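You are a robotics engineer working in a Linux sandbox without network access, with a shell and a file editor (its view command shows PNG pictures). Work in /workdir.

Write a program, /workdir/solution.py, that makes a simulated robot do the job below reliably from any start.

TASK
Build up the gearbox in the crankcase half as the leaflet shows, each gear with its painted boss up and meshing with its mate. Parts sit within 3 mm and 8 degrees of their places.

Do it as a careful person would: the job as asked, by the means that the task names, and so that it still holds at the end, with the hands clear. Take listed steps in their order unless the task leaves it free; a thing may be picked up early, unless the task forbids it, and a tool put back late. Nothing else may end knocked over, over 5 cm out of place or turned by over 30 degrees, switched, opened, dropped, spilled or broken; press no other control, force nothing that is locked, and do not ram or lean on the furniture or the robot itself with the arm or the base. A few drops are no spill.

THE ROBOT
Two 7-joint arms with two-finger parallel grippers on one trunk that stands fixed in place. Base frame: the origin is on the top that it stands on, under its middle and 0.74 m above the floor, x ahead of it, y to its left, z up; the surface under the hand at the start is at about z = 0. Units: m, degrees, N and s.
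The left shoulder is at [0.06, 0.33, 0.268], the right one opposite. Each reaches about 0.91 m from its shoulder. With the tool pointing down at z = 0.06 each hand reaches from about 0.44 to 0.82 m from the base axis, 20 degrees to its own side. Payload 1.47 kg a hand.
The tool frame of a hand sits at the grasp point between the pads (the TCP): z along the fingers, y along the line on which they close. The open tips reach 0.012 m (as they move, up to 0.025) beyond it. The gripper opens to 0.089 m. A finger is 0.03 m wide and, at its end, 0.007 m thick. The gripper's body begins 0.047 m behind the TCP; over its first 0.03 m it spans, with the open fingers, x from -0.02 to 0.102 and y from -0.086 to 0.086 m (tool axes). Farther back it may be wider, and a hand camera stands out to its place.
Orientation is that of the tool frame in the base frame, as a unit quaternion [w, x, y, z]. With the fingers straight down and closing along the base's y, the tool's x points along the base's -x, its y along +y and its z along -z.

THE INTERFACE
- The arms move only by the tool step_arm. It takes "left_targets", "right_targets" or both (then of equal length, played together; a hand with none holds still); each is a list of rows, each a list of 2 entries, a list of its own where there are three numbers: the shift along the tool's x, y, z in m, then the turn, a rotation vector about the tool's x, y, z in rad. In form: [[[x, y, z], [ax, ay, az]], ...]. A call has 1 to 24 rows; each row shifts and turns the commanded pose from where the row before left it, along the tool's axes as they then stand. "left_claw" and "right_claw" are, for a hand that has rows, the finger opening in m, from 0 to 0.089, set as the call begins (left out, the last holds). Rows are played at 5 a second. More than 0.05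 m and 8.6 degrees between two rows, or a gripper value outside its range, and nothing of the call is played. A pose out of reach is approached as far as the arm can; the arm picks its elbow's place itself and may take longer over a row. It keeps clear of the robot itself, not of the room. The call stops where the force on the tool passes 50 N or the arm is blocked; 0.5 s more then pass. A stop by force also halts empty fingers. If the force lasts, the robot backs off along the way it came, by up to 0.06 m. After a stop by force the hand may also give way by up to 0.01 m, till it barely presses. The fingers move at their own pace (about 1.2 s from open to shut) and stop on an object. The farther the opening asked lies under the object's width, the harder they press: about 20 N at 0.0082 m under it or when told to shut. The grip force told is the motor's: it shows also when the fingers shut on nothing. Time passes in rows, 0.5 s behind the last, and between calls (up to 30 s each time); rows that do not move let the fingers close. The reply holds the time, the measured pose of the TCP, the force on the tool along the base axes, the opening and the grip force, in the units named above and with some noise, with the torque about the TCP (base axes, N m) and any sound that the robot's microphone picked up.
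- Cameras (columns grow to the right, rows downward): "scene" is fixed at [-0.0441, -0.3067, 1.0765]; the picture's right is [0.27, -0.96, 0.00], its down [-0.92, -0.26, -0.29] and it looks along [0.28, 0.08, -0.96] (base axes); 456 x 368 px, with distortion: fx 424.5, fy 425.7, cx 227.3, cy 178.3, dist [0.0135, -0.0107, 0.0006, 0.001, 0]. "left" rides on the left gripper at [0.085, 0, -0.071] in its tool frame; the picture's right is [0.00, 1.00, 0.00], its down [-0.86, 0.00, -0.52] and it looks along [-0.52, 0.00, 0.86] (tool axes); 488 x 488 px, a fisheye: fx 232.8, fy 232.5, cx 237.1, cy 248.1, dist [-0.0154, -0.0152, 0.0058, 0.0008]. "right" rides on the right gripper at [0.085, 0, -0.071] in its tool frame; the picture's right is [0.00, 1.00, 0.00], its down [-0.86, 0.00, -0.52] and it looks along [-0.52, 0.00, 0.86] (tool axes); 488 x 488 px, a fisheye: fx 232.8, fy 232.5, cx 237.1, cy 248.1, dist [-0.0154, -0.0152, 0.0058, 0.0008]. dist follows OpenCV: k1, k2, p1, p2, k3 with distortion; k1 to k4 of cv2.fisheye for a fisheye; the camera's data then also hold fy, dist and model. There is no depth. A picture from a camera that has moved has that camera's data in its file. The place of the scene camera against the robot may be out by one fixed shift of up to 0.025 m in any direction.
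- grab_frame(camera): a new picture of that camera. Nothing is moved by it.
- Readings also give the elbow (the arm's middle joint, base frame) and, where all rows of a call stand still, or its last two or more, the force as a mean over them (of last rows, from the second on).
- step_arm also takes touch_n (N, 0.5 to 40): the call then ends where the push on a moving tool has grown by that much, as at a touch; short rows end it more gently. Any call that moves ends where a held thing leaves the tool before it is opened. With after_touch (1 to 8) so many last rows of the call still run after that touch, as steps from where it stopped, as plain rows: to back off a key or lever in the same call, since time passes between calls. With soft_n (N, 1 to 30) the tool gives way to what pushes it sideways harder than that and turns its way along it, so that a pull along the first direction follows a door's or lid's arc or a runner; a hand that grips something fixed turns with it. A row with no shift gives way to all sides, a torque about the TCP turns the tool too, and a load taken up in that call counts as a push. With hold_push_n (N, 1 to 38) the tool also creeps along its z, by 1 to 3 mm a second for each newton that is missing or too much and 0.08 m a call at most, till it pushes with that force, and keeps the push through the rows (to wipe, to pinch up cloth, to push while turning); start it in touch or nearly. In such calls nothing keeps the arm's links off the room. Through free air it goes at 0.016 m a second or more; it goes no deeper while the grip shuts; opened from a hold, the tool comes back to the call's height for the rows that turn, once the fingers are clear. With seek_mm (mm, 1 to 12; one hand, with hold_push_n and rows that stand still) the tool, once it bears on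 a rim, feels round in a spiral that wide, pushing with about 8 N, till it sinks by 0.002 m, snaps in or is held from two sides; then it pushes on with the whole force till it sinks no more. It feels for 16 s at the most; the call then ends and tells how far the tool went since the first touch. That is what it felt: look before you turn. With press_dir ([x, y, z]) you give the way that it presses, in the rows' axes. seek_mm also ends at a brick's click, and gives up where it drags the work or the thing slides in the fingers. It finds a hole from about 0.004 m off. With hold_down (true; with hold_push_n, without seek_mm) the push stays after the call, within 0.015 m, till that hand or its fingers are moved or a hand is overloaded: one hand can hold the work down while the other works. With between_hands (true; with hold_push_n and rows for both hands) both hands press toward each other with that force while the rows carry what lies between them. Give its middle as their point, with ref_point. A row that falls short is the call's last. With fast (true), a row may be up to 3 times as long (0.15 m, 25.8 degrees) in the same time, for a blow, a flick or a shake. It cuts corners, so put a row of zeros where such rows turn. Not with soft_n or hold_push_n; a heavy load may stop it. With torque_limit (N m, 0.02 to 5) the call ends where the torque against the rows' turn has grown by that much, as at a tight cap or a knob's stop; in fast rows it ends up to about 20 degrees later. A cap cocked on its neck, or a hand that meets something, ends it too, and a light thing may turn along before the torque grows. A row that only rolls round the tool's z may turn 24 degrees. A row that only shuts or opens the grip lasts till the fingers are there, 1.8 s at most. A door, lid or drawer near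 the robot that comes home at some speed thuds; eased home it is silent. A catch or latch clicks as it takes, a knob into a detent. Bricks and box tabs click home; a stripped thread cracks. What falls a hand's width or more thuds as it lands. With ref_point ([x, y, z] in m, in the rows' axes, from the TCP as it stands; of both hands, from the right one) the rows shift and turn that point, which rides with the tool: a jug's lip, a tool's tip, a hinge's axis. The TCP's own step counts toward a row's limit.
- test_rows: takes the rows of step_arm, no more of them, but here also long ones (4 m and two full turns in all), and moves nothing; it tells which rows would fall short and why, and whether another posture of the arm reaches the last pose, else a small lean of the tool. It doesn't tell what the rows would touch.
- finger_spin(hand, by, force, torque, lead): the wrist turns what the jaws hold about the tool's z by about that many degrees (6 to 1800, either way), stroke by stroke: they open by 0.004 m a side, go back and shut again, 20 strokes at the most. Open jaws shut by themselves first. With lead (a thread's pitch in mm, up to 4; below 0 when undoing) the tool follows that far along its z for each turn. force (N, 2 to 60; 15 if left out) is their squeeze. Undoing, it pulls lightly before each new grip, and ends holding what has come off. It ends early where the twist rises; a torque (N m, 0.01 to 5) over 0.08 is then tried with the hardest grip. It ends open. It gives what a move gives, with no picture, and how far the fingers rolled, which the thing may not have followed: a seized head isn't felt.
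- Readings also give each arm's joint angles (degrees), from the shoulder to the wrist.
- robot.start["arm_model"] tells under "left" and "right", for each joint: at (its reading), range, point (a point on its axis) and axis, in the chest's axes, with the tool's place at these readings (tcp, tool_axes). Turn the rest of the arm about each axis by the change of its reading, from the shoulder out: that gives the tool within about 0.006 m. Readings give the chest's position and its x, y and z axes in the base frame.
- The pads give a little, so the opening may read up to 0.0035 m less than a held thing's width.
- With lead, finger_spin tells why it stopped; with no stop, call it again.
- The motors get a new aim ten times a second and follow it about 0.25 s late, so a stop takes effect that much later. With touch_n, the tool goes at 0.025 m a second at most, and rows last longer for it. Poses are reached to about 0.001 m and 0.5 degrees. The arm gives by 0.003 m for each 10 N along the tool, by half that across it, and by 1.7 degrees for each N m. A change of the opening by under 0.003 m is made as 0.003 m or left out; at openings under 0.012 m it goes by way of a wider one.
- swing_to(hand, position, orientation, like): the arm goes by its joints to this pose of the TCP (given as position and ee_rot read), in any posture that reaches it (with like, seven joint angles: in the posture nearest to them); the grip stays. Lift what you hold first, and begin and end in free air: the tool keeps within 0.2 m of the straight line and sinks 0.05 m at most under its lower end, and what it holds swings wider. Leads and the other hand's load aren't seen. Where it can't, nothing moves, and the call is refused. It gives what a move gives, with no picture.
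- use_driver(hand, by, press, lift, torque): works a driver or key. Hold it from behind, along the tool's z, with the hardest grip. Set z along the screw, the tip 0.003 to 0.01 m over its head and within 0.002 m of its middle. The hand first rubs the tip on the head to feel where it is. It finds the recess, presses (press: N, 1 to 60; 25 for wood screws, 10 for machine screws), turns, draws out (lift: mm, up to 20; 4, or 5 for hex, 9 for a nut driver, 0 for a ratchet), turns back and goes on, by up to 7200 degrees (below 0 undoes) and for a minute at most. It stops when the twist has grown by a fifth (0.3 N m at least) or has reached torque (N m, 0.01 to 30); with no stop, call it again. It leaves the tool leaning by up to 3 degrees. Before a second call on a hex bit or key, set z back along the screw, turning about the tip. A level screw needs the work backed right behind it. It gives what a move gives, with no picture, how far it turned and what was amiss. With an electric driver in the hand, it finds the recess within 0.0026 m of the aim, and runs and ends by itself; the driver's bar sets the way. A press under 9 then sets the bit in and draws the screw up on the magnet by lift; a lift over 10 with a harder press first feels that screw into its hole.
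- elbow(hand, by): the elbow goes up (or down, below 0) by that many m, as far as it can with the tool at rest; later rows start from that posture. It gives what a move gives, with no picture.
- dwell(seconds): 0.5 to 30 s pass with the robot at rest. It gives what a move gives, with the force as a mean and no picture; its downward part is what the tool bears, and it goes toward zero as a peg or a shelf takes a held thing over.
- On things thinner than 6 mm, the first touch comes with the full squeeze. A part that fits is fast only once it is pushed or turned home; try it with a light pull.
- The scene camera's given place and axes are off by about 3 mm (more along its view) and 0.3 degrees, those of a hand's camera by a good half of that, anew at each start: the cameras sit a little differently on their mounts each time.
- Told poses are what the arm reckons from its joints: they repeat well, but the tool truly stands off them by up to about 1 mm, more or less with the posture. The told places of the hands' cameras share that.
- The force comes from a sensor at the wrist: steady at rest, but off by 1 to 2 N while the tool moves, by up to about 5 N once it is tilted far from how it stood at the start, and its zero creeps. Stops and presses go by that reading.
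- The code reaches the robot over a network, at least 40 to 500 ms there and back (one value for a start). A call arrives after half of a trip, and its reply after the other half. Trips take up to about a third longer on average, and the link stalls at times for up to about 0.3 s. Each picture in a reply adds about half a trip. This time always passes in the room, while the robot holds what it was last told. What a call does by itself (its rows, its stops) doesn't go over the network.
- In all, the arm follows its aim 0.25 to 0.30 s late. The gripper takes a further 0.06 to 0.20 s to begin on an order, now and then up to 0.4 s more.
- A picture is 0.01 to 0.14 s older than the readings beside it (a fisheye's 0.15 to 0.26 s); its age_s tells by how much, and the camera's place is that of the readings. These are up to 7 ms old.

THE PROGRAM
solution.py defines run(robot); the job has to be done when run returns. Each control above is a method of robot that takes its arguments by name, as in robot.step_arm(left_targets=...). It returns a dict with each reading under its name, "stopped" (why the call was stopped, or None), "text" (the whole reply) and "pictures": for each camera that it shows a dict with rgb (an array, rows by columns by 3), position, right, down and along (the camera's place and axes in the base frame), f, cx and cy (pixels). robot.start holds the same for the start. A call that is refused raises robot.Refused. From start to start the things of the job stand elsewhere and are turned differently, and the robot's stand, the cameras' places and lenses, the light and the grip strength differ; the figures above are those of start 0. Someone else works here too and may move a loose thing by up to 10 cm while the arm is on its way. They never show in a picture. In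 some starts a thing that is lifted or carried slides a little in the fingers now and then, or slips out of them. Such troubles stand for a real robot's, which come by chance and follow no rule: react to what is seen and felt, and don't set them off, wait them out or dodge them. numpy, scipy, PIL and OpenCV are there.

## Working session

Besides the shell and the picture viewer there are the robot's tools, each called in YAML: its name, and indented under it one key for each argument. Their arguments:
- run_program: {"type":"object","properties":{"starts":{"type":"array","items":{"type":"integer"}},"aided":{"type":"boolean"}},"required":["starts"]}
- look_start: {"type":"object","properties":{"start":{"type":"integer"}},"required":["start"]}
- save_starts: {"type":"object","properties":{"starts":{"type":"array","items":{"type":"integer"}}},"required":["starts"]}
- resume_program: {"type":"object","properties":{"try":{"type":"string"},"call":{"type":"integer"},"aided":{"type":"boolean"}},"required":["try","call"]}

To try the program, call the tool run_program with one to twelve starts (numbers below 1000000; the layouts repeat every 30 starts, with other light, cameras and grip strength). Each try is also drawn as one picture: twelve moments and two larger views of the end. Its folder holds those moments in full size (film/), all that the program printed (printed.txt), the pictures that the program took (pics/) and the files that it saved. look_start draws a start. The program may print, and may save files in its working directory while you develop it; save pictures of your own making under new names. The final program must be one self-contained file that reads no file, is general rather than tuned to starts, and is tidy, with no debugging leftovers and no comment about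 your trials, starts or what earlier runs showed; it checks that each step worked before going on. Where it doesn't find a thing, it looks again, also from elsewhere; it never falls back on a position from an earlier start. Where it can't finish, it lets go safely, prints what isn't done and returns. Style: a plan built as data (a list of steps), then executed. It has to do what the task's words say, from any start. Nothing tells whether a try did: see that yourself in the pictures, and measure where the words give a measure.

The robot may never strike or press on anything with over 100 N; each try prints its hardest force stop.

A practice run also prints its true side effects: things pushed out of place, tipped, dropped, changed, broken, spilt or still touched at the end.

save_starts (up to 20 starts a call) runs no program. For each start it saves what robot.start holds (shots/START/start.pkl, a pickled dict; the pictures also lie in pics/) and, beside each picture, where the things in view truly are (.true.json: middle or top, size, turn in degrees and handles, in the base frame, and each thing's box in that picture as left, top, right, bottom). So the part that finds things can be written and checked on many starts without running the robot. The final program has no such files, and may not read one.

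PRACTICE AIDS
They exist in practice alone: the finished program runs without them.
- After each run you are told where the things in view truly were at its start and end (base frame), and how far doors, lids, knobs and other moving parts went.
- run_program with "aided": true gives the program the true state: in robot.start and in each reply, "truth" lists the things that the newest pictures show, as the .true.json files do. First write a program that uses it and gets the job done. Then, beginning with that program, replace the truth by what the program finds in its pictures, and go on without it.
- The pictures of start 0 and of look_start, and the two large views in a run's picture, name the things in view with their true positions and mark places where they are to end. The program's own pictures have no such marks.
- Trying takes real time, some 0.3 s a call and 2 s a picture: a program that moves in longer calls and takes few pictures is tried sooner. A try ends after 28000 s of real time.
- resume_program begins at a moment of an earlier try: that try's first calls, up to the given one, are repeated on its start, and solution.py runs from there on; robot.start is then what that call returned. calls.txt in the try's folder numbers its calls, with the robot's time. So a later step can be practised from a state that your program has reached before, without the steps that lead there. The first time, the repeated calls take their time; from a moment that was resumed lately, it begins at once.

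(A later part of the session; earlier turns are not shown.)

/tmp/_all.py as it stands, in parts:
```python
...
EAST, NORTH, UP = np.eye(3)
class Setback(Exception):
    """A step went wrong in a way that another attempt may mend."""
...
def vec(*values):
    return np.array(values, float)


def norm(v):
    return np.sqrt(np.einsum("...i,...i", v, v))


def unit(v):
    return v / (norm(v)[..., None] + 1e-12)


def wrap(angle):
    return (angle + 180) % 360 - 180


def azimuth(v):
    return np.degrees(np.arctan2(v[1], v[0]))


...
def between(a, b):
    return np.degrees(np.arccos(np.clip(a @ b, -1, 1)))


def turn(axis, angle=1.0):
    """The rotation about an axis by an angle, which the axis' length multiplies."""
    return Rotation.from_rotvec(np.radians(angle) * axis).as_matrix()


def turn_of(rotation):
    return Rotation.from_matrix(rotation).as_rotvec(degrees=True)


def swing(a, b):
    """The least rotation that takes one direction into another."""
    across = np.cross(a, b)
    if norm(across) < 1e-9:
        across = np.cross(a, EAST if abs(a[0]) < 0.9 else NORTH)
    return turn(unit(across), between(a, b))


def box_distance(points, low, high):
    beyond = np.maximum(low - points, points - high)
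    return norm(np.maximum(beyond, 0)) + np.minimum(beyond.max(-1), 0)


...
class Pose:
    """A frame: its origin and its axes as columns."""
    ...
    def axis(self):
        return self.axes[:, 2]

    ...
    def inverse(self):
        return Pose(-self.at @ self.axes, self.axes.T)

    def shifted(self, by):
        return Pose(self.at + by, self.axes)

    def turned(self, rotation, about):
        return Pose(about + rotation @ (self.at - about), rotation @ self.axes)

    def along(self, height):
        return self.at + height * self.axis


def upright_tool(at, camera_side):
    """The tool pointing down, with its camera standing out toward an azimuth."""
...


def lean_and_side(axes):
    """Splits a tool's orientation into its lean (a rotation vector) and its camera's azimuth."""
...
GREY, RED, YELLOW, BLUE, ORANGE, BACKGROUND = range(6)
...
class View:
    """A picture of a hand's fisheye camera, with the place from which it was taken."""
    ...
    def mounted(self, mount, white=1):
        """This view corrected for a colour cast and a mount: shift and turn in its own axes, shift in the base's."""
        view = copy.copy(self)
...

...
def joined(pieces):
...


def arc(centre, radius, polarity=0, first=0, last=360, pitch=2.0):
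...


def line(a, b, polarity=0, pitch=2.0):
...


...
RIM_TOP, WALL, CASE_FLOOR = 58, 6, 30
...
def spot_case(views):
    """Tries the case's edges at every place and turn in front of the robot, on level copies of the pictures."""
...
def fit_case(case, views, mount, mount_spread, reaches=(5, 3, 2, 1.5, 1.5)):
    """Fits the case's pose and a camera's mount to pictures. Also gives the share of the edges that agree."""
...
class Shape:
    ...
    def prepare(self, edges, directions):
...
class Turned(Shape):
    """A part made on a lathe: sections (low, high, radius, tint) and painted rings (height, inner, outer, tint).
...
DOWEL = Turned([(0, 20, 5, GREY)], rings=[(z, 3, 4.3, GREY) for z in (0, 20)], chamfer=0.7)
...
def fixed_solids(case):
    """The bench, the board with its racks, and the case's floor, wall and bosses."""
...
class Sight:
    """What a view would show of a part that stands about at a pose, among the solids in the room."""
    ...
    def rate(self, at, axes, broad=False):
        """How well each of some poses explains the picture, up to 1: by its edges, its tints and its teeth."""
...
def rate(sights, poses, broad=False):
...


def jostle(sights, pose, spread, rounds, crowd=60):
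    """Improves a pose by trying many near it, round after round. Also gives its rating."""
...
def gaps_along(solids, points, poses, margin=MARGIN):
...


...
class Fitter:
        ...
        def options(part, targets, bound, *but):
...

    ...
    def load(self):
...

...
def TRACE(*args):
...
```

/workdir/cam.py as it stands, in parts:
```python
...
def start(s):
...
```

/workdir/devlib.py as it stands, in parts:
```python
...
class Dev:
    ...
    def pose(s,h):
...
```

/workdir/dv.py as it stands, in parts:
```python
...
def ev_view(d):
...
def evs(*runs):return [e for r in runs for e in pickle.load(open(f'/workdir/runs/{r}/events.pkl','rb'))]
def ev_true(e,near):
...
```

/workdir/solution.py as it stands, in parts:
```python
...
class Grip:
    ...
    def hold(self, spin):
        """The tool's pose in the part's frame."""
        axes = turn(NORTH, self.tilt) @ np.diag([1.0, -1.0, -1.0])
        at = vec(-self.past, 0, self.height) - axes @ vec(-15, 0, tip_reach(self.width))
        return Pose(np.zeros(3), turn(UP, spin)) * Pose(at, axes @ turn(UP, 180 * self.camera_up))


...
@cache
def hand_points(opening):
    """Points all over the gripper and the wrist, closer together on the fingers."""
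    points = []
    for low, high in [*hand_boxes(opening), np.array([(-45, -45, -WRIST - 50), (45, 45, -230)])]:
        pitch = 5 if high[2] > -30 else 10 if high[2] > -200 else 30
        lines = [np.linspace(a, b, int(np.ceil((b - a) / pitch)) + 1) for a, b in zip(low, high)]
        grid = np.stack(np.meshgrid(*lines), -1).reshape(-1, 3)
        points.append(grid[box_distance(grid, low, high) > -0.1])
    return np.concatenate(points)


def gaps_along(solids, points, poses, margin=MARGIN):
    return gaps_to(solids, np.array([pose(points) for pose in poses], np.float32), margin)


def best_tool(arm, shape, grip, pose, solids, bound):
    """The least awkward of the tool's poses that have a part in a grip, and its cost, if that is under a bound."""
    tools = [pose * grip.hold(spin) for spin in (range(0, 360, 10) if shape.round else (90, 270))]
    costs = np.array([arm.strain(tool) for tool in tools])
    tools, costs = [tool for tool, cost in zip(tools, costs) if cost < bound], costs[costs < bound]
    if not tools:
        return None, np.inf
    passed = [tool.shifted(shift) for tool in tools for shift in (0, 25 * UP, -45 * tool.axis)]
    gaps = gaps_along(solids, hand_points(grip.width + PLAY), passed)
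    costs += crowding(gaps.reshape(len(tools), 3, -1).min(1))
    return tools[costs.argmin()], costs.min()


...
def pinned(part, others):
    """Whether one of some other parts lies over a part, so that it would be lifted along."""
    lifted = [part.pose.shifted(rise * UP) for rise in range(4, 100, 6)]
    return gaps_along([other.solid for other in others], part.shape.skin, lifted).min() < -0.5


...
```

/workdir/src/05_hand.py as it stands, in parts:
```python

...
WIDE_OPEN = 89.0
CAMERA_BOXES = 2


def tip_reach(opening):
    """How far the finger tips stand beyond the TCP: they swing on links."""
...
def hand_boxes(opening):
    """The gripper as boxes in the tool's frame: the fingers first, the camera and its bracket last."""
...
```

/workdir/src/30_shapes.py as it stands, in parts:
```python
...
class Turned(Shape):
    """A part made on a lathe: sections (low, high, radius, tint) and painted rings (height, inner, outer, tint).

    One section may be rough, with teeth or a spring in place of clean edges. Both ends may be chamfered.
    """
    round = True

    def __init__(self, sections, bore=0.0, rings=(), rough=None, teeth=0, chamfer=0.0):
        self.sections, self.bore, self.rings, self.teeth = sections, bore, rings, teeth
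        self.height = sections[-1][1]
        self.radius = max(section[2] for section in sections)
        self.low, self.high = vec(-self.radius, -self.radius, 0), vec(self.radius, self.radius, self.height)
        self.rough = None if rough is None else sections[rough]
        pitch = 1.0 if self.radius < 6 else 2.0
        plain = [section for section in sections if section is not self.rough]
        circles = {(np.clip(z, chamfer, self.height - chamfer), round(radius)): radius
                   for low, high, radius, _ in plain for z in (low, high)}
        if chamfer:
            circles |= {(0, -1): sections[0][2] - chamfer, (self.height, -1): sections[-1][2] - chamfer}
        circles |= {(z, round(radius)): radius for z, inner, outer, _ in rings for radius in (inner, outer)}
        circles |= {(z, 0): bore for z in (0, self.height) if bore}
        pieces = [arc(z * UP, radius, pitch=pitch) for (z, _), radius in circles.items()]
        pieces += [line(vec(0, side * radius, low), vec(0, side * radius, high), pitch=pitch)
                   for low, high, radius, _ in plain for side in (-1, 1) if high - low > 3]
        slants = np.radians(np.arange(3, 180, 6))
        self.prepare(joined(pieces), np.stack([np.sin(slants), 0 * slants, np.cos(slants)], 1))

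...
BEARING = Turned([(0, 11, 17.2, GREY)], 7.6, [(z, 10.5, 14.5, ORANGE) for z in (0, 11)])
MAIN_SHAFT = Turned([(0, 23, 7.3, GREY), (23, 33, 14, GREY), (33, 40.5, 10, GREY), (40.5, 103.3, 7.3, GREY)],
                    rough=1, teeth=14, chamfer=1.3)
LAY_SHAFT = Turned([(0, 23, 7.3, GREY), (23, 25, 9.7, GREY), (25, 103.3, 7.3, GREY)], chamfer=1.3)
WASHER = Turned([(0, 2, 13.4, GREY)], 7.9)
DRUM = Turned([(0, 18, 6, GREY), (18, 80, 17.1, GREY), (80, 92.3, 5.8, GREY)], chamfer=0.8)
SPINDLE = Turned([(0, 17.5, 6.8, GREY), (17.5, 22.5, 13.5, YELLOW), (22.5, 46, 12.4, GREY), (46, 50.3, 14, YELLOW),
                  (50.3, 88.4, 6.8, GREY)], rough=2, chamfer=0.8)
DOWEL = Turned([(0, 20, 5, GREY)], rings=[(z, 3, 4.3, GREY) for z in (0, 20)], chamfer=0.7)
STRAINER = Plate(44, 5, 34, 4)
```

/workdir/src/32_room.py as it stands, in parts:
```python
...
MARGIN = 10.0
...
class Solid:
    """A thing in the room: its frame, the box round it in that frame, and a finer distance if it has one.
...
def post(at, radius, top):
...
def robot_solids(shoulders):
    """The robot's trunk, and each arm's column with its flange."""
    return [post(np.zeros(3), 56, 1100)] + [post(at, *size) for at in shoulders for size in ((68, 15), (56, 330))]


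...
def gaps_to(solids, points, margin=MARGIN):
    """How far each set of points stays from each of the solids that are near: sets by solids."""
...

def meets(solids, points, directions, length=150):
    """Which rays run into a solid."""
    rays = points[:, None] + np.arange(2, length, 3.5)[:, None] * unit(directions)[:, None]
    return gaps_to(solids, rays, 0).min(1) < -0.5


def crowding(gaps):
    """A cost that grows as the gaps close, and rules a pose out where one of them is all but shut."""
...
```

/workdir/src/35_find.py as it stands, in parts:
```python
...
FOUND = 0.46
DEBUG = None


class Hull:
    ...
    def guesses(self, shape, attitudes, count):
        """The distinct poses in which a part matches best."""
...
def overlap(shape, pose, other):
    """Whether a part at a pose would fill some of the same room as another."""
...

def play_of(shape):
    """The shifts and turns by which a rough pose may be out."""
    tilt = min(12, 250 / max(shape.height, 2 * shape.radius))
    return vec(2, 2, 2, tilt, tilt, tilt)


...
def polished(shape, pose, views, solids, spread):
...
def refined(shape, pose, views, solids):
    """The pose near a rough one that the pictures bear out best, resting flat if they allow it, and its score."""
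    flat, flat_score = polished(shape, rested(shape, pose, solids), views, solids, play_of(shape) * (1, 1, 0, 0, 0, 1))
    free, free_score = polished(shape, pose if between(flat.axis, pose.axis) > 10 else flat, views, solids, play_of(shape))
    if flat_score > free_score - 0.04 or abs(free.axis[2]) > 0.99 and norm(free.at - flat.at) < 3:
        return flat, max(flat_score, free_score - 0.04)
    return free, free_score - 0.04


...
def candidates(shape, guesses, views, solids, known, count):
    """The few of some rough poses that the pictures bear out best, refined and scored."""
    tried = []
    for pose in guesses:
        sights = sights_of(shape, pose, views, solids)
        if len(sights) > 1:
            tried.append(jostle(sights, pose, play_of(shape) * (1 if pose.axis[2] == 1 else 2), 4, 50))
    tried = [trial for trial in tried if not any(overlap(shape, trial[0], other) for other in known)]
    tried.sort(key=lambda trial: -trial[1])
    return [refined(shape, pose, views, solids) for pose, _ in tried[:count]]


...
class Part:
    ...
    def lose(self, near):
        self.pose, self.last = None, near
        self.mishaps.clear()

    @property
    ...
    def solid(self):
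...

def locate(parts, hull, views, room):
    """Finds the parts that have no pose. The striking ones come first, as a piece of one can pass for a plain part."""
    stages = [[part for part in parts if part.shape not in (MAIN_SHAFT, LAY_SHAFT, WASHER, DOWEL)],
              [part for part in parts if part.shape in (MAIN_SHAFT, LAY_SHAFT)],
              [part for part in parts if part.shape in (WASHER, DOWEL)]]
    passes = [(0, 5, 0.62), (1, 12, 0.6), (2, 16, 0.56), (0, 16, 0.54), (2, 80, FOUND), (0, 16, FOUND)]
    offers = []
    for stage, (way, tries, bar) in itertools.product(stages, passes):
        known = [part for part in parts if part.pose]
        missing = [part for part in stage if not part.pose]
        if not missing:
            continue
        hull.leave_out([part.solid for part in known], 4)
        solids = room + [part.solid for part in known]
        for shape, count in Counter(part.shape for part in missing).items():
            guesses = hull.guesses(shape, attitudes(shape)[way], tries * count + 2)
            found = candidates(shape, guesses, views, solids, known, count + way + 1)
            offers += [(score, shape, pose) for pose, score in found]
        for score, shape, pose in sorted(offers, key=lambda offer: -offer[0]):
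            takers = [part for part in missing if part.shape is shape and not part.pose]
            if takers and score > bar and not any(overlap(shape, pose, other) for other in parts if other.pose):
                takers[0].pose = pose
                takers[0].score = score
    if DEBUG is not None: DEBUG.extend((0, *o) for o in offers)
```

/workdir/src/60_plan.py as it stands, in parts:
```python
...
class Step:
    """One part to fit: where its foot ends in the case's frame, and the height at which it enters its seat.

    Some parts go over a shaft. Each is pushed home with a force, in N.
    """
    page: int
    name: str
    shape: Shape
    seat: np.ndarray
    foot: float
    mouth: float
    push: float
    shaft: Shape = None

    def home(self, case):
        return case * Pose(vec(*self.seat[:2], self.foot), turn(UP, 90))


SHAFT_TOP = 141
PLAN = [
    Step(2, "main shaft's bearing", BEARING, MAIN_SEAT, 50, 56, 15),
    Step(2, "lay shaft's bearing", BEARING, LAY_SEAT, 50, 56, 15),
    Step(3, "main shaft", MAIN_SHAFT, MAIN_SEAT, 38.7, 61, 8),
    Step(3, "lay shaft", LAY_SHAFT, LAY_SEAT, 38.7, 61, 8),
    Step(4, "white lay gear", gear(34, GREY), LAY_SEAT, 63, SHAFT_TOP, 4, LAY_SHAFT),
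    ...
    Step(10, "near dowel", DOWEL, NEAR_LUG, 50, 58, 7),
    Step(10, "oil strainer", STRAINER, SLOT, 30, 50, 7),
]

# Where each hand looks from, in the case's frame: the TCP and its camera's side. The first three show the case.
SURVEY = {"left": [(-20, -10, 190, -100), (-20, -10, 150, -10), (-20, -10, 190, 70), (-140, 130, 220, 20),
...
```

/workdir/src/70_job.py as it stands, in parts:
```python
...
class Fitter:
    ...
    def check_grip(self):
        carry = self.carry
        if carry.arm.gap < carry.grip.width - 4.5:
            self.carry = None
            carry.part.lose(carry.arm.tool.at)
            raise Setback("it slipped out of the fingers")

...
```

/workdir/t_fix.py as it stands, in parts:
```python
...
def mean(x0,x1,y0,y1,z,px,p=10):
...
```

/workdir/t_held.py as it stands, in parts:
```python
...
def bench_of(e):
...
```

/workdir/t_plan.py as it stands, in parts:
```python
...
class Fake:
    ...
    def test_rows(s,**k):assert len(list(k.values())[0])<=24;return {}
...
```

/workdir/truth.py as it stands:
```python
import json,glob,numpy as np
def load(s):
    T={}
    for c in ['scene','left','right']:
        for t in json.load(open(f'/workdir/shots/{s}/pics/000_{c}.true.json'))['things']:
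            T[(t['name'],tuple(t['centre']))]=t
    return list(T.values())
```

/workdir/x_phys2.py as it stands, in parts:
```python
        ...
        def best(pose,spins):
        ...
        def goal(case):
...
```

```bash
cd /workdir; export OMP_NUM_THREADS=1 OPENBLAS_NUM_THREADS=1; sed -i 's/MAIN_SEAT, 38.7/MAIN_SEAT, 38/; s/LAY_SEAT, 38.7/LAY_SEAT, 38/; s/SLOT, 30, 50/SLOT, 36, 50/' src/60_plan.py; cat > t_conf.py <<'E'
from t_held import *
def one(e):
    case,parts=bench_of(e);p=parts[e['i']];sh=p.shape;v=ev_view(e['views'][-1])
    st=min([s for s in PLAN if s.shape is sh],key=lambda s:norm(s.home(case).at-p.pose.at))
    c2,_,ag=fit_case(case,[v],e['views'][-1]['mount'],(.01,.001),(2,1.5,1.5));pose=st.home(c2)
    sol=fixed_solids(case)+[q.solid for q in parts if q.pose and q is not p]
    s=[Sight(sh,pose,v,sol)];sl=np.arange(-3,26,1.)
    G=[vec(x,y,0) for x in(-.6,0,.6) for y in(-.6,0,.6)]
    r=rate(s,[pose.shifted(d*UP+g) for d in sl for g in G]).reshape(len(sl),-1).max(1);t=ev_true(e,pose.along(sh.height/2))
    d=t and 1000*vec(*t['centre'])-pose.along(sh.height/2)
    pk=[(sl[j],round(float(r[j]),2)) for j in range(len(r)) if r[j]==r[max(0,j-3):j+4].max()];pk.sort(key=lambda x:-x[1])
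    return e['name'],e['run'][9:],e['k'],None if d is None else round(float(norm(d)),1),[(int(a),b) for a,b in pk[:2]],round(s[0].share,2)
if __name__=='__main__':
    E=[e for e in evs('017_start13','017_start24','017_start2','017_start15') if e['tag']=='confirm'];last=None
    for o in sorted(map(one,E)):
        print(*(('\n'+o[0],) if o[0]!=last else ()),*o[3:],end=' | ');last=o[0]
E
python t_conf.py
```

```text
bearing 0.6 [(1, 0.74), (25, 0.18)] 0.79 | 0.9 [(0, 0.69), (25, 0.17)] 0.79 | 0.5 [(1, 0.75), (25, 0.19)] 0.79 | 0.6 [(0, 0.75), (25, 0.19)] 0.79 | 0.6 [(1, 0.74), (25, 0.19)] 0.79 | 0.5 [(0, 0.68)] 0.79 | 0.6 [(0, 0.69), (25, 0.2)] 0.79 | 0.9 [(2, 0.75), (25, 0.18)] 0.79 | 
blue lay gear 0.4 [(-2, 0.76), (24, 0.1)] 0.81 | 0.5 [(-1, 0.77)] 0.81 | 0.7 [(-2, 0.72), (8, 0.49)] 0.81 | 
blue main gear 1.2 [(-1, 0.88)] 0.82 | 68.6 [(24, 0.12), (0, 0.11)] 0.82 | 0.6 [(-1, 0.82)] 0.82 | 
dowel None [(-3, 0.51), (25, 0.33)] 0.81 | None [(-3, 0.48), (20, 0.37)] 0.81 | None [(-2, 0.5), (23, 0.34)] 0.81 | None [(2, 0.5), (17, 0.38)] 0.81 | None [(-2, 0.52), (14, 0.35)] 0.81 | None [(-1, 0.48), (19, 0.36)] 0.81 | 
kick start spindle 0.8 [(-1, 0.6)] 0.98 | 13.1 [(24, 0.32), (-3, 0.31)] 0.85 | 0.8 [(-1, 0.68), (18, 0.35)] 0.96 | 
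lay shaft 0.6 [(-1, 0.67), (14, 0.46)] 0.89 | 0.5 [(-2, 0.62), (25, 0.35)] 0.87 | 0.7 [(-2, 0.62), (25, 0.33)] 0.87 | 
main shaft 0.7 [(-2, 0.54), (10, 0.34)] 0.92 | 0.5 [(2, 0.54), (25, 0.25)] 0.95 | 18.7 [(-2, 0.31), (25, 0.27)] 0.92 | 0.5 [(-1, 0.55), (17, 0.28)] 0.92 | 
oil strainer 0.2 [(-1, 0.56), (20, 0.48)] 0.47 | 
red lay gear 1.2 [(-1, 0.74)] 0.81 | 0.3 [(0, 0.67)] 0.77 | 0.7 [(0, 0.65)] 0.78 | 
red main gear 1.5 [(-1, 0.77)] 0.8 | 12.3 [(-3, 0.35), (24, 0.12)] 0.8 | 1.3 [(0, 0.76)] 0.8 | 
shift drum 27.1 [(23, 0.38), (10, 0.34)] 1.0 | 0.3 [(0, 0.59), (21, 0.41)] 1.0 | 25.5 [(10, 0.33), (20, 0.32)] 1.0 | 
thrust washer 1.5 [(0, 0.6), (10, 0.39)] 0.8 | 1.1 [(0, 0.6), (11, 0.42)] 0.81 | 50.0 [(20, 0.46), (9, 0.43)] 0.8 | 1.3 [(-3, 0.55), (9, 0.43)] 0.82 | 0.5 [(0, 0.65), (8, 0.49)] 0.79 | 0.4 [(-3, 0.56), (10, 0.46)] 0.8 | 
white lay gear 0.5 [(1, 0.55)] 0.65 | 0.9 [(-3, 0.52), (8, 0.4)] 0.67 | 0.6 [(-3, 0.64)] 0.8 | 
yellow lay gear 0.4 [(-2, 0.7), (25, 0.16)] 0.81 | 0.3 [(0, 0.7)] 0.81 | 0.6 [(1, 0.7), (23, 0.15)] 0.81 | 
yellow main gear 1.3 [(-1, 0.81)] 0.84 | 61.5 [(23, 0.15), (-3, -0.15)] 0.84 | 0.4 [(-1, 0.78)] 0.84 | 
```

```bash
cd /workdir; export OMP_NUM_THREADS=1 OPENBLAS_NUM_THREADS=1; cat > _a.py <<'E'
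import t_conf,t_held,dv
from dv import *
E=[e for e in evs('017_start13','017_start24','017_start2') if e['name']=='dowel']
def mk(edges):
    d=Turned([(0,20,5,GREY)]);d.prepare(joined(edges),d.directions);return d
L=[line(vec(0,s*5,1),vec(0,s*5,19),pitch=1.) for s in(-1,1)]
C=lambda z,r,p=1.:[arc(z*UP,r,pitch=p),arc((20-z)*UP,r,pitch=p)]
Vs={'now':DOWEL,'old':Turned([(0, 20, 5, GREY)], rings=[(z, 3, 5, GREY) for z in (0, 20)]),'4.6':mk(L+C(20,3)+C(19.7,4.6)),'5@19.2':mk(L+C(20,3)+C(19.2,5)),'5@19.2,2.9':mk(L+C(19.8,2.9)+C(19.2,5)),'4.2':mk(L+C(20,3)+C(20,4.2)),'in':mk(L+C(20,3))}
for n,sh in Vs.items():
    o=[]
    for e in E:
        case,parts=t_held.bench_of(e);p=parts[e['i']];W=[ev_view(d) for d in e['views'][-2 if e['tag']=='inspect' else -1:]]
        pose=W[0].tool*Pose(*e['held']) if e['tag']=='held' else p.pose
        sol=fixed_solids(case)+[q.solid for q in parts if q.pose and q is not p]
        s=[Sight(sh,pose,v,sol) for v in W];q,sc=jostle(s,pose,(1,1,.5,0,0,0),5);o.append((e['tag'],round(float(sc),2)))
    print(n.ljust(12),*[[b for a,b in o if a==t] for t in('inspect','held','confirm')])
E
python _a.py
```

```text
now          [0.71, 0.71, 0.72, 0.78, 0.73, 0.73] [0.51, 0.68, 0.57, 0.65, 0.55, 0.73] [0.51, 0.48, 0.53, 0.48, 0.51, 0.5]
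old          [0.75, 0.75, 0.76, 0.84, 0.78, 0.77] [0.49, 0.6, 0.55, 0.67, 0.57, 0.75] [0.51, 0.51, 0.51, 0.5, 0.52, 0.53]
4.6          [0.75, 0.75, 0.75, 0.79, 0.78, 0.76] [0.55, 0.66, 0.57, 0.7, 0.6, 0.78] [0.53, 0.52, 0.54, 0.51, 0.54, 0.52]
5@19.2       [0.77, 0.77, 0.79, 0.84, 0.8, 0.79] [0.52, 0.66, 0.58, 0.7, 0.62, 0.78] [0.53, 0.53, 0.54, 0.53, 0.55, 0.55]
5@19.2,2.9   [0.77, 0.77, 0.79, 0.85, 0.8, 0.79] [0.51, 0.66, 0.58, 0.7, 0.62, 0.77] [0.53, 0.53, 0.54, 0.52, 0.54, 0.55]
4.2          [0.74, 0.74, 0.76, 0.79, 0.78, 0.76] [0.54, 0.66, 0.59, 0.69, 0.6, 0.77] [0.53, 0.53, 0.54, 0.5, 0.54, 0.53]
in           [0.83, 0.85, 0.85, 0.87, 0.87, 0.85] [0.53, 0.61, 0.63, 0.76, 0.67, 0.87] [0.61, 0.61, 0.61, 0.6, 0.59, 0.59]
```

```bash
cd /workdir
python - <<'E'
p='/workdir/src/30_shapes.py';s=open(p).read()
s=s.replace("Both ends may be chamfered.","A chamfer is (depth, width).")
s=s.replace("chamfer=0.0):","chamfer=(0, 0)):")
s=s.replace('''        circles = {(np.clip(z, chamfer, self.height - chamfer), round(radius)): radius
                   for low, high, radius, _ in plain for z in (low, high)}
        if chamfer:
            circles |= {(0, -1): sections[0][2] - chamfer, (self.height, -1): sections[-1][2] - chamfer}
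''','''        depth, width = chamfer
        circles = {(np.clip(z, depth, self.height - depth), round(radius)): radius
                   for low, high, radius, _ in plain for z in (low, high)}
        if width:
            circles |= {(0, 0): sections[0][2] - width, (self.height, 0): sections[-1][2] - width}
''')
s=s.replace("chamfer=1.3)","chamfer=(1.3, 1.3))").replace("chamfer=0.8)","chamfer=(0.8, 0.8))")
s=s.replace("DOWEL = Turned([(0, 20, 5, GREY)], rings=[(z, 3, 4.3, GREY) for z in (0, 20)], chamfer=0.7)","DOWEL = Turned([(0, 20, 5, GREY)], chamfer=(0.8, 2))")
open(p,'w').write(s)

p='/workdir/src/32_room.py';s=open(p).read()
s=s.replace('''    """The robot's trunk, and each arm's column with its flange."""
    return [post(np.zeros(3), 56, 1100)] + [post(at, *size) for at in shoulders for size in ((68, 15), (56, 330))]
''','''    """The trunk with its foot and its bracket, and each arm's column with its flange."""
    origin = np.zeros(3)
    return ([post(origin, 22, 1100), post(origin, 51, 85), Solid(Pose(origin), vec(-130, -29, 0), vec(68, 29, 105))]
            + [post(at, *size) for at in shoulders for size in ((68, 15), (56, 330))])


def hand_solid(tool, opening):
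    boxes = np.array([*hand_boxes(opening), WRIST_BOX])
    return Solid(tool, boxes[:, 0].min(0), boxes[:, 1].max(0),
                 lambda points: box_distance(points[:, None], boxes[:, 0], boxes[:, 1]).min(1))
''')
open(p,'w').write(s)

p='/workdir/src/05_hand.py';s=open(p).read()
s=s.replace('''CAMERA_BOXES = 2
''','''CAMERA_BOXES = 2
WRIST = 247.0
WRIST_BOX = vec(-45, -45, -WRIST - 50), vec(45, 45, -230)
''')
s+='''

@cache
def hand_points(opening):
    """Points all over the gripper and the wrist, closer together on the fingers."""
    points = []
    for low, high in [*hand_boxes(opening), WRIST_BOX]:
        pitch = 5 if high[2] > -30 else 10 if high[2] > -200 else 30
        lines = [np.linspace(a, b, int(np.ceil((b - a) / pitch)) + 1) for a, b in zip(low, high)]
        grid = np.stack(np.meshgrid(*lines), -1).reshape(-1, 3)
        points.append(grid[box_distance(grid, low, high) > -0.1])
    return np.concatenate(points)
'''
open(p,'w').write(s)

p='/workdir/src/32_room.py';s=open(p).read()
s=s.replace('''def meets(solids''','''def gaps_along(solids, points, poses, margin=MARGIN):
    return gaps_to(solids, np.array([pose(points) for pose in poses], np.float32), margin)


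def meets(solids''')
open(p,'w').write(s)

p='/workdir/src/35_find.py';s=open(p).read()
s=s.replace("DEBUG = None\n","")
s=s.replace("    if DEBUG is not None: DEBUG.extend((0, *o) for o in offers)\n","    TRACE(\"offers\", offers)\n")
s=s.replace('''    free, free_score = polished(shape, pose if between(flat.axis, pose.axis) > 10 else flat, views, solids, play_of(shape))
''','''    apart = between(flat.axis, pose.axis) > 10 or norm(flat.at - pose.at) > 7
    free, free_score = polished(shape, pose if apart else flat, views, solids, play_of(shape))
''')
s=s.replace('''    tried = [trial for trial in tried if not any(overlap(shape, trial[0], other) for other in known)]
''','''    tried = [trial for trial in tried
             if not buried(shape, trial[0], solids) and not any(overlap(shape, trial[0], other) for other in known)]
''')
s=s.replace('''def play_of(shape):''','''def buried(shape, pose, solids):
    """Whether a part at a pose would be deep inside something tall, such as the leaflet."""
    tall = [solid for solid in solids if solid.high[2] > RIM_TOP + 5]
    return np.mean(gaps_to(tall, pose(shape.skin)[:, None]).min(1) < -8) > 0.3


def play_of(shape):''')
s=s.replace('''        self.pose, self.last = None, near
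        self.mishaps.clear()
''','''        self.pose, self.score, self.last = None, 0.0, near
''')
s=s.replace('''def locate(parts, hull, views, room):
    """Finds the parts that have no pose. The striking ones come first, as a piece of one can pass for a plain part."""''','''def locate(parts, hull, views, room, berths):
    """Finds the parts that have no pose, trying their berths in the board's holders along with the hull's guesses.

    The striking ones come first, as a piece of one can pass for a plain part.
    """''')
s=s.replace('''            found = candidates(''','''            guesses += [pose for owner, pose in berths if owner is shape and not way]
            found = candidates(''')
open(p,'w').write(s)
E
cat > src/40_arm.py <<'E'


# ---------------------------------------------------------------- arms

STILL = [[0, 0, 0], [0, 0, 0]]
EASY_POSTURE = [-40, -25, 0, 135, 0, 55, 0]


def straight(start, goal, stride=40.0):
    """Poses along a straight line."""
    rotation = turn_of(goal.axes @ start.axes.T)
    count = int(np.ceil(max(norm(goal.at - start.at) / stride, norm(rotation) / 8, 1)))
    return [Pose(start.at + t * (goal.at - start.at), turn(rotation, t) @ start.axes)
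            for t in np.arange(1, count + 1) / count]


def at_height(pose, height):
    return pose.shifted((height - pose.at[2]) * UP)


class Arm:
    """One arm with its gripper and its camera. While it holds a part, it knows of that carry."""

    def __init__(self, robot, side):
        self.robot, self.side = robot, side
        self.sign = 1 if side == "left" else -1
        self.reading = robot.start
        self.shoulder = 1000 * (np.array(robot.start["chest position"]) + robot.start["arm_model"][side]["point"][0])
        self.rest = upright_tool(self.shoulder + (230, self.sign * 200, 62), self.sign * 40)
        self.mount, self.white = np.zeros(9), np.ones(3)
        self.carry = None

    def read(self, name):
        return np.array(self.reading[f"{self.side}_{name}"], float)

    @property
    def tool(self):
        w, x, y, z = self.read("ee_rot")
        return Pose(1000 * self.read("position"), Rotation.from_quat([x, y, z, w]).as_matrix())

    @property
    def gap(self):
        return 1000 * float(self.read("finger_gap"))

    def pinches(self, width):
        return self.read("finger_force") > 5 and abs(self.gap - width) < 2.5

    def wrist(self, tool):
        """Where the wrist stands from the shoulder, seen from above."""
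        return (tool.along(-WRIST) - self.shoulder) * (1, 1, 0)

    def twist(self, tool):
        """How far the camera stands from the side that faces away from the shoulder: about the last joint's angle."""
        return wrap(lean_and_side(tool.axes)[1] - azimuth(self.wrist(tool)))

    def strain(self, tool):
        """A cost for a pose that grows toward the ends of the arm's reach."""
        reach, lean = norm(self.wrist(tool)), between(tool.axis, -UP)
        if not 172 < reach < 705 or lean > 93:
            return np.inf
        return (self.twist(tool) / 130) ** 4 + (lean / 60) ** 2 + ((reach - 430) / 240) ** 6

    def sweep(self, start, goal, twist=None):
        """Poses at one height that take the wrist round the shoulder, and keep the last joint in its range."""
        (lean, side), (goal_lean, _) = lean_and_side(start.axes), lean_and_side(goal.axes)
        near, far = self.wrist(start), self.wrist(goal)
        pan, tilt = wrap(azimuth(far) - azimuth(near)), norm(goal_lean - lean)
        roll = self.twist(goal) - (self.twist(start) if twist is None else twist) + pan
        far = turn(UP, -pan) @ far
        length = np.hypot(norm(far - near), np.radians(pan) * max(norm(near), norm(far))) + np.radians(tilt) * WRIST
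        count = int(np.ceil(max(length / 42, (abs(roll) + tilt) / 8, 1)))
        poses = []
        for t in np.arange(1, count + 1) / count:
            axes = turn(lean + t * (goal_lean - lean)) @ upright_tool(near, side + t * roll).axes
            wrist = self.shoulder + turn(UP, t * pan) @ (near + t * (far - near))
            poses.append(at_height(Pose(wrist + WRIST * axes[:, 2], axes), goal.at[2]))
        return poses

    def sweep_on(self, start, goal):
        """A sweep that begins with the last joint as it now stands."""
        twist, joint = self.twist(start), self.sign * self.read("joint angles")[6]
        return self.sweep(start, goal, twist + 360 * round((joint - twist) / 360))

    def rows(self, poses):
        steps = [a.inverse() * b for a, b in zip([self.tool] + poses, poses)]
        return [[(step.at / 1000).tolist(), np.radians(turn_of(step.axes)).tolist()] for step in steps]

    def reaches(self, poses):
        try:
            reply = self.robot.test_rows(**{f"{self.side}_targets": self.rows(poses)})
        except self.robot.Refused:
            return False
        return f"{self.side} hand would fall short" not in reply

    def order(self, control, **arguments):
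        """Works one of the robot's controls, and tells why it was stopped, if it was."""
        try:
            self.reading = control(**arguments)
        except self.robot.Refused as refusal:
            raise Setback(f"the {self.side} arm refused: {refusal}") from refusal
        return self.reading["stopped"]

    def play(self, rows, opening=None, **options):
        if opening is not None:
            options[f"{self.side}_claw"] = float(np.clip(opening, 0, WIDE_OPEN)) / 1000
        for first in range(0, len(rows), 24):
            if stopped := self.order(self.robot.step_arm, **{f"{self.side}_targets": rows[first:first + 24]}, **options):
                return stopped
        return None

    def move(self, goal, stride=40.0, **options):
        return self.play(self.rows(straight(self.tool, goal, stride)), **options)

    def set_fingers(self, opening):
        self.play([STILL] * 3, opening)

    def press(self, force, poses=(), **options):
        """Pushes straight down, standing still or going through some poses."""
        rows = self.rows(list(poses)) or [STILL] * 6
        return self.play(rows, hold_push_n=force, press_dir=(-UP @ self.tool.axes).tolist(), **options)

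    def raise_elbow(self):
        """Lifts the elbow if it has sagged to one side, which would drive the shoulder's joints to their ends."""
        if abs(self.read("joint angles")[2]) > 30 and between(self.tool.axis, -UP) < 35:
            self.order(self.robot.elbow, hand=self.side, by=0.3)

    def unwind(self):
        """Goes by the joints to the rest pose, in an easy posture."""
        self.move(at_height(self.tool, 380))
        x, y, z, w = Rotation.from_matrix(self.rest.axes).as_quat().tolist()
        self.order(self.robot.swing_to, hand=self.side, position=(at_height(self.rest, 380).at / 1000).tolist(),
                   orientation=[w, x, y, z], like=EASY_POSTURE)

    def look(self):
        picture = self.robot.grab_frame(camera=self.side)["pictures"][self.side]
        return View(picture, self.tool, self.gap).mounted(self.mount, self.white)
E
cat > src/50_grips.py <<'E'


# ---------------------------------------------------------------- grips and carries

PLAY = 9.0


@dataclass(frozen=True)
class Grip:
    """A way to pinch a part across a width, with a cost that is the higher the weaker it is.

    The tool is tilted from the part's axis, about the line on which the fingers close, and then rolled. The fingers'
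    lower corner lies at a height over the part's foot, and so far short of its axis. From there they may sink on by
    feel. They are asked to close by the squeeze more than the part lets them.
    """
    width: float
    height: float
    tilt: float = 0
    short: float = 15
    cost: float = 0
    sink: float = 0
    roll: float = 0
    squeeze: float = PLAY

    def hold(self, spin):
        """The tool's pose in the part's frame."""
        axes = turn(NORTH, self.tilt) @ np.diag([1.0, -1.0, -1.0])
        at = vec(self.short, 0, self.height) - axes @ vec(15, 0, tip_reach(self.width))
        return Pose(np.zeros(3), turn(UP, spin)) * Pose(at, axes @ turn(UP, self.roll))


SHAFT_GRIPS = [Grip(14.6, 64), Grip(14.6, 74, cost=0.5), Grip(14.6, 85, cost=1.5), Grip(14.6, 66, 22, 12, 1),
               Grip(14.6, 64, 45, 10, 1.5), Grip(14.6, 48, 45, 14.7, 2), Grip(14.6, 43, 90, -6, 1.5),
               Grip(14.6, 70, 90, -6, 2)]
GRIPS = {
    BEARING: [Grip(34.4, 3.5), Grip(34.4, 3.5, 0, 7, 1), Grip(34.4, 3, 15, 5, 1.5), Grip(34.4, 2.6, 30, 2, 2.5),
              Grip(34.4, 2.4, 45, 0, 3.5), Grip(34.4, 6.8, cost=4), Grip(34.4, -18, 90, -8, 4)],
    MAIN_SHAFT: SHAFT_GRIPS,
    LAY_SHAFT: SHAFT_GRIPS,
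    WASHER: [Grip(26.8, -5.5), Grip(26.8, -3.5, cost=2), Grip(26.8, -5, 0, 6, 1.5), Grip(26.8, -5, 20, 5, 1.5),
             Grip(26.8, -2, 30, 0, 3, squeeze=3), Grip(26.8, 0.9, 45, 0.9, 3.5, 3, squeeze=2),
             Grip(26.8, 0.9, 32, 1, 4, 3, squeeze=2)],
    DRUM: [Grip(34.2, 48), Grip(34.2, 58, cost=0.5), Grip(34.2, 68, cost=1.5), Grip(34.2, 50, 22, 13, 1),
           Grip(34.2, 43, 45, 7, 1.5), Grip(34.2, 42, 60, 1, 2), Grip(34.2, 25, 90, -12, 1.5),
           Grip(34.2, 48, 90, -12, 2)],
    SPINDLE: [Grip(13.8, 54), Grip(13.8, 64, cost=0.5), Grip(13.8, 73, cost=1.5), Grip(13.8, 55, 22, 12, 1),
              Grip(13.8, 54, 45, 10, 1.5), Grip(13.8, 54, 60, 4, 2), Grip(13.8, 54, 90, -10, 2),
              Grip(27.6, 19, 90, -10, 1.5)],
    DOWEL: [Grip(10, 9.8), Grip(10, 12, cost=1.5), Grip(10, 9.8, 0, 6, 1), Grip(10, 9.5, 30, 1, 3),
            Grip(10, 12.5, 90, -4.1, 2, 1.5)],
    STRAINER: [Grip(44, 18), Grip(44, 25, cost=1), Grip(44, 19, 25, 3, 2), Grip(44, 20, 90, -1.6, 2, 2),
               Grip(34, 2, 90, -1.6, 2, 2, roll=90)],
}


def gear_grips(shape):
    """By the boss, right down on the face if that is wide enough for the open fingers; or by the teeth."""
    height, sink = (9.3, 1.2) if shape.radius > 18.5 else (9.8, 0)
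    across = 2 * shape.radius
    return [Grip(24.4, height, sink=sink), Grip(24.4, height, 0, 6, 1.5, sink), Grip(24.4, height, 20, 2, 3),
            Grip(across, 11, 180, -15, 2), Grip(across, 7.5, 180, -15, 2.5), Grip(across, -22, 90, -8, 3)]


def grips_of(shape):
    grips = GRIPS.get(shape) or gear_grips(shape)
    grips = grips + [replace(grip, roll=grip.roll + 180) for grip in grips if grip.tilt % 180 or abs(grip.short) != 15]
    return sorted(grips, key=lambda grip: grip.cost)


def best_tool(arm, shape, grip, pose, solids, bound):
    """The least awkward of the tool's poses that have a part in a grip, and its cost, if that is under a bound."""
    tools = [pose * grip.hold(spin) for spin in (range(0, 360, 10) if shape.round else (90, 270))]
    costs = np.array([arm.strain(tool) for tool in tools])
    points = hand_points(grip.width + PLAY)
    for ways in [(0, 0)], [(0, 0), (25, 0), (60, 0), (0, 22), (0, 45)]:
        tools, costs = [tool for tool, cost in zip(tools, costs) if cost < bound], costs[costs < bound]
        if not tools:
            return None, np.inf
        passed = [tool.shifted(up * UP - back * tool.axis) for tool in tools for up, back in ways]
        gaps = gaps_along(solids, points, passed).reshape(len(tools), len(ways), -1).min(1)
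        totals = costs + crowding(gaps)
        costs[totals > totals.min() + 2] = np.inf
    return tools[totals.argmin()], totals.min()


def moved_with(tool, before, after, whole=False):
    """The tool's pose when a part goes from one pose to another; its spin counts only if the whole pose does."""
    rotation = after.axes @ before.axes.T if whole else swing(before.axis, after.axis)
    return tool.turned(rotation, before.at).shifted(after.at - before.at)


@dataclass(eq=False)
class Carry:
    """How a part gets from a source to a target: by which arm, in which grip, and the tool's two poses.

    Once the part is gripped, held is its pose in the tool's frame.
    """
    cost: float
    part: Part
    arm: Arm
    grip: Grip
    source: Pose
    pick: Pose
    target: Pose
    place: Pose
    held: Pose = None

    def in_reach(self):
        ends = [self.arm.tool, self.pick.shifted(-40 * self.pick.axis), self.place]
        tops = [at_height(end, max(240, *(end.at[2] for end in ends))) for end in ends]
        out, back = self.arm.sweep_on(*tops[:2]), self.arm.sweep(*tops[1:])
        return self.arm.reaches([tops[0], *out[::-len(out) // 8][::-1], self.pick, tops[1],
                                 *back[::-len(back) // 8][::-1], self.place])

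    @property
    def pose(self):
        return self.arm.tool * self.held

    @property
    def pinch(self):
        """The middle of where the pads bear on the part, in the tool's frame."""
        points = self.held(self.part.shape.skin)
        beyond = box_distance(points[:, ::2], vec(-15, -15), vec(15, tip_reach(self.grip.width))) - abs(points[:, 1])
        return points[np.argsort(beyond)[:12]].mean(0) * (1, 0, 1)

    def grasp(self, pose):
        """Notes that the fingers have shut on the part, which squares it up between them."""
        shape = self.part.shape
        self.held = self.arm.tool.inverse() * pose
        across = self.held.axes @ (self.source.axes.T @ self.pick.axes[:, 1])
        if shape.round:
            across = unit(NORTH - self.held.axis * self.held.axis[1])
        self.held = self.held.turned(swing(across, NORTH), self.pinch)
        self.held = self.held.shifted(-self.held.along(shape.height / 2)[1] * NORTH)
        self.arm.carry = self

    def placing(self, target):
        """The tool's pose, near the planned one, that brings the part as it lies in the fingers to a target."""
        return moved_with(self.place, self.place * self.held, target)

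    def check(self):
        if not self.arm.pinches(self.grip.width):
            self.part.lose(self.arm.tool.at)
            self.arm.set_fingers(max(self.arm.gap, self.grip.width) + PLAY)
            self.arm.carry = None
            raise Setback("it slipped out of the fingers")


def carries(part, targets, arms, solids, bound, slack=4):
    """The ways to carry a part to one of some targets that cost less than a bound and not much more than the best."""
    shape, found = part.shape, []
    sources = [part.pose] + [part.pose * Pose(shape.height * UP, turn(EAST, 180))] * bool(shape.reversible)
    for grip, arm, source in itertools.product(grips_of(shape), arms, sources):
        bound = min([bound] + [carry.cost + slack for carry in found])
        spent = grip.cost + 2 * part.mishaps[arm, grip]
        pick, cost = best_tool(arm, shape, grip, source, solids, bound - spent)
        spent += cost
        for target in targets if spent < bound else ():
            place, cost = best_tool(arm, shape, grip, target, solids, bound - spent)
            if spent + cost < bound:
                found.append(Carry(spent + cost, part, arm, grip, source, pick, target, place))
    return sorted(found, key=lambda carry: carry.cost)


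def pinned(part, others):
    """Whether one of some other parts lies over a part, so that it would be lifted along."""
    solids, skin = [other.solid for other in others], part.shape.skin
    skin = skin[gaps_to(solids, part.pose(skin)[:, None]).min(1) > 1.5]
    return gaps_along(solids, skin, [part.pose.shifted(rise * UP) for rise in range(4, 100, 4)]).min() < -1
E
python - <<'E'
p='/workdir/src/60_plan.py';s=open(p).read()
s=s.replace('''    Some parts go over a shaft. Each is pushed home with a force, in N.
''','''    Some parts go over a shaft. Each is pushed home with a force, in N: in the fingers, or by tamping it afterwards.
''')
s=s.replace('''    shaft: Shape = None

''','''    shaft: Shape = None
    tamped: bool = False

''')
s=s.replace('''turn(UP, 90))

''','''turn(UP, 90))

    def handed_in(self, case):
        """Where the fingers let go of the part."""
        return at_height(self.home(case), self.mouth if self.tamped else self.foot)

''',1)
s=s.replace("50, 56, 15),","50, 56, 18, tamped=True),")
s=s.replace('''# Where each hand looks from''','''# Where the board's holders can take a part's foot, in the case's frame.
BERTHS = [(shape, vec(x, y, z)) for shape, x, ys, z in [
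    (MAIN_SHAFT, 92, (188, 238), 13), (LAY_SHAFT, 92, (188, 238), 13), (WASHER, -71, (193, 253), 20),
    (STRAINER, -126, (-227,), 12), (DOWEL, -126, (-302, -352), 12)] for y in ys]

# Where each hand looks from''')
open(p,'w').write(s)
E
cat > _a.py <<'E'
from dv import *
o=[]
for s in range(30):
    st=pickle.load(open(f'shots/{s}/start.pkl','rb'))
    class R:start=st
    A=[Arm(R,x) for x in('left','right')];V=[View(st['pictures'][a.side],a.tool,a.gap) for a in A]
    c,sc=spot_case(V);o.append((s,round(float(sc),2),int(azimuth(c.axes[:,0]))))
    if s%10==0:print('blank',[round(float(spot_case([v])[1]),2) for v in V])
print(o)
E
export OMP_NUM_THREADS=1 OPENBLAS_NUM_THREADS=1; python _a.py
```

```text
blank [0.55, 0.5]
blank [0.61, 0.54]
blank [0.6, 0.46]
[(0, 0.96, 0), (1, 0.98, 0), (2, 0.93, 0), (3, 1.04, 0), (4, 0.8, 0), (5, 1.15, 0), (6, 1.06, 0), (7, 0.92, 0), (8, 0.9, 0), (9, 0.86, 0), (10, 1.01, 0), (11, 0.9, 0), (12, 1.09, 0), (13, 0.82, 0), (14, 1.0, 0), (15, 0.91, 0), (16, 0.96, 0), (17, 1.11, 0), (18, 0.7, 0), (19, 1.05, 0), (20, 0.87, 0), (21, 1.09, 0), (22, 1.08, 0), (23, 0.96, 0), (24, 0.92, 0), (25, 0.64, 0), (26, 0.81, 0), (27, 1.03, 0), (28, 1.0, 0), (29, 0.98, 0)]
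```

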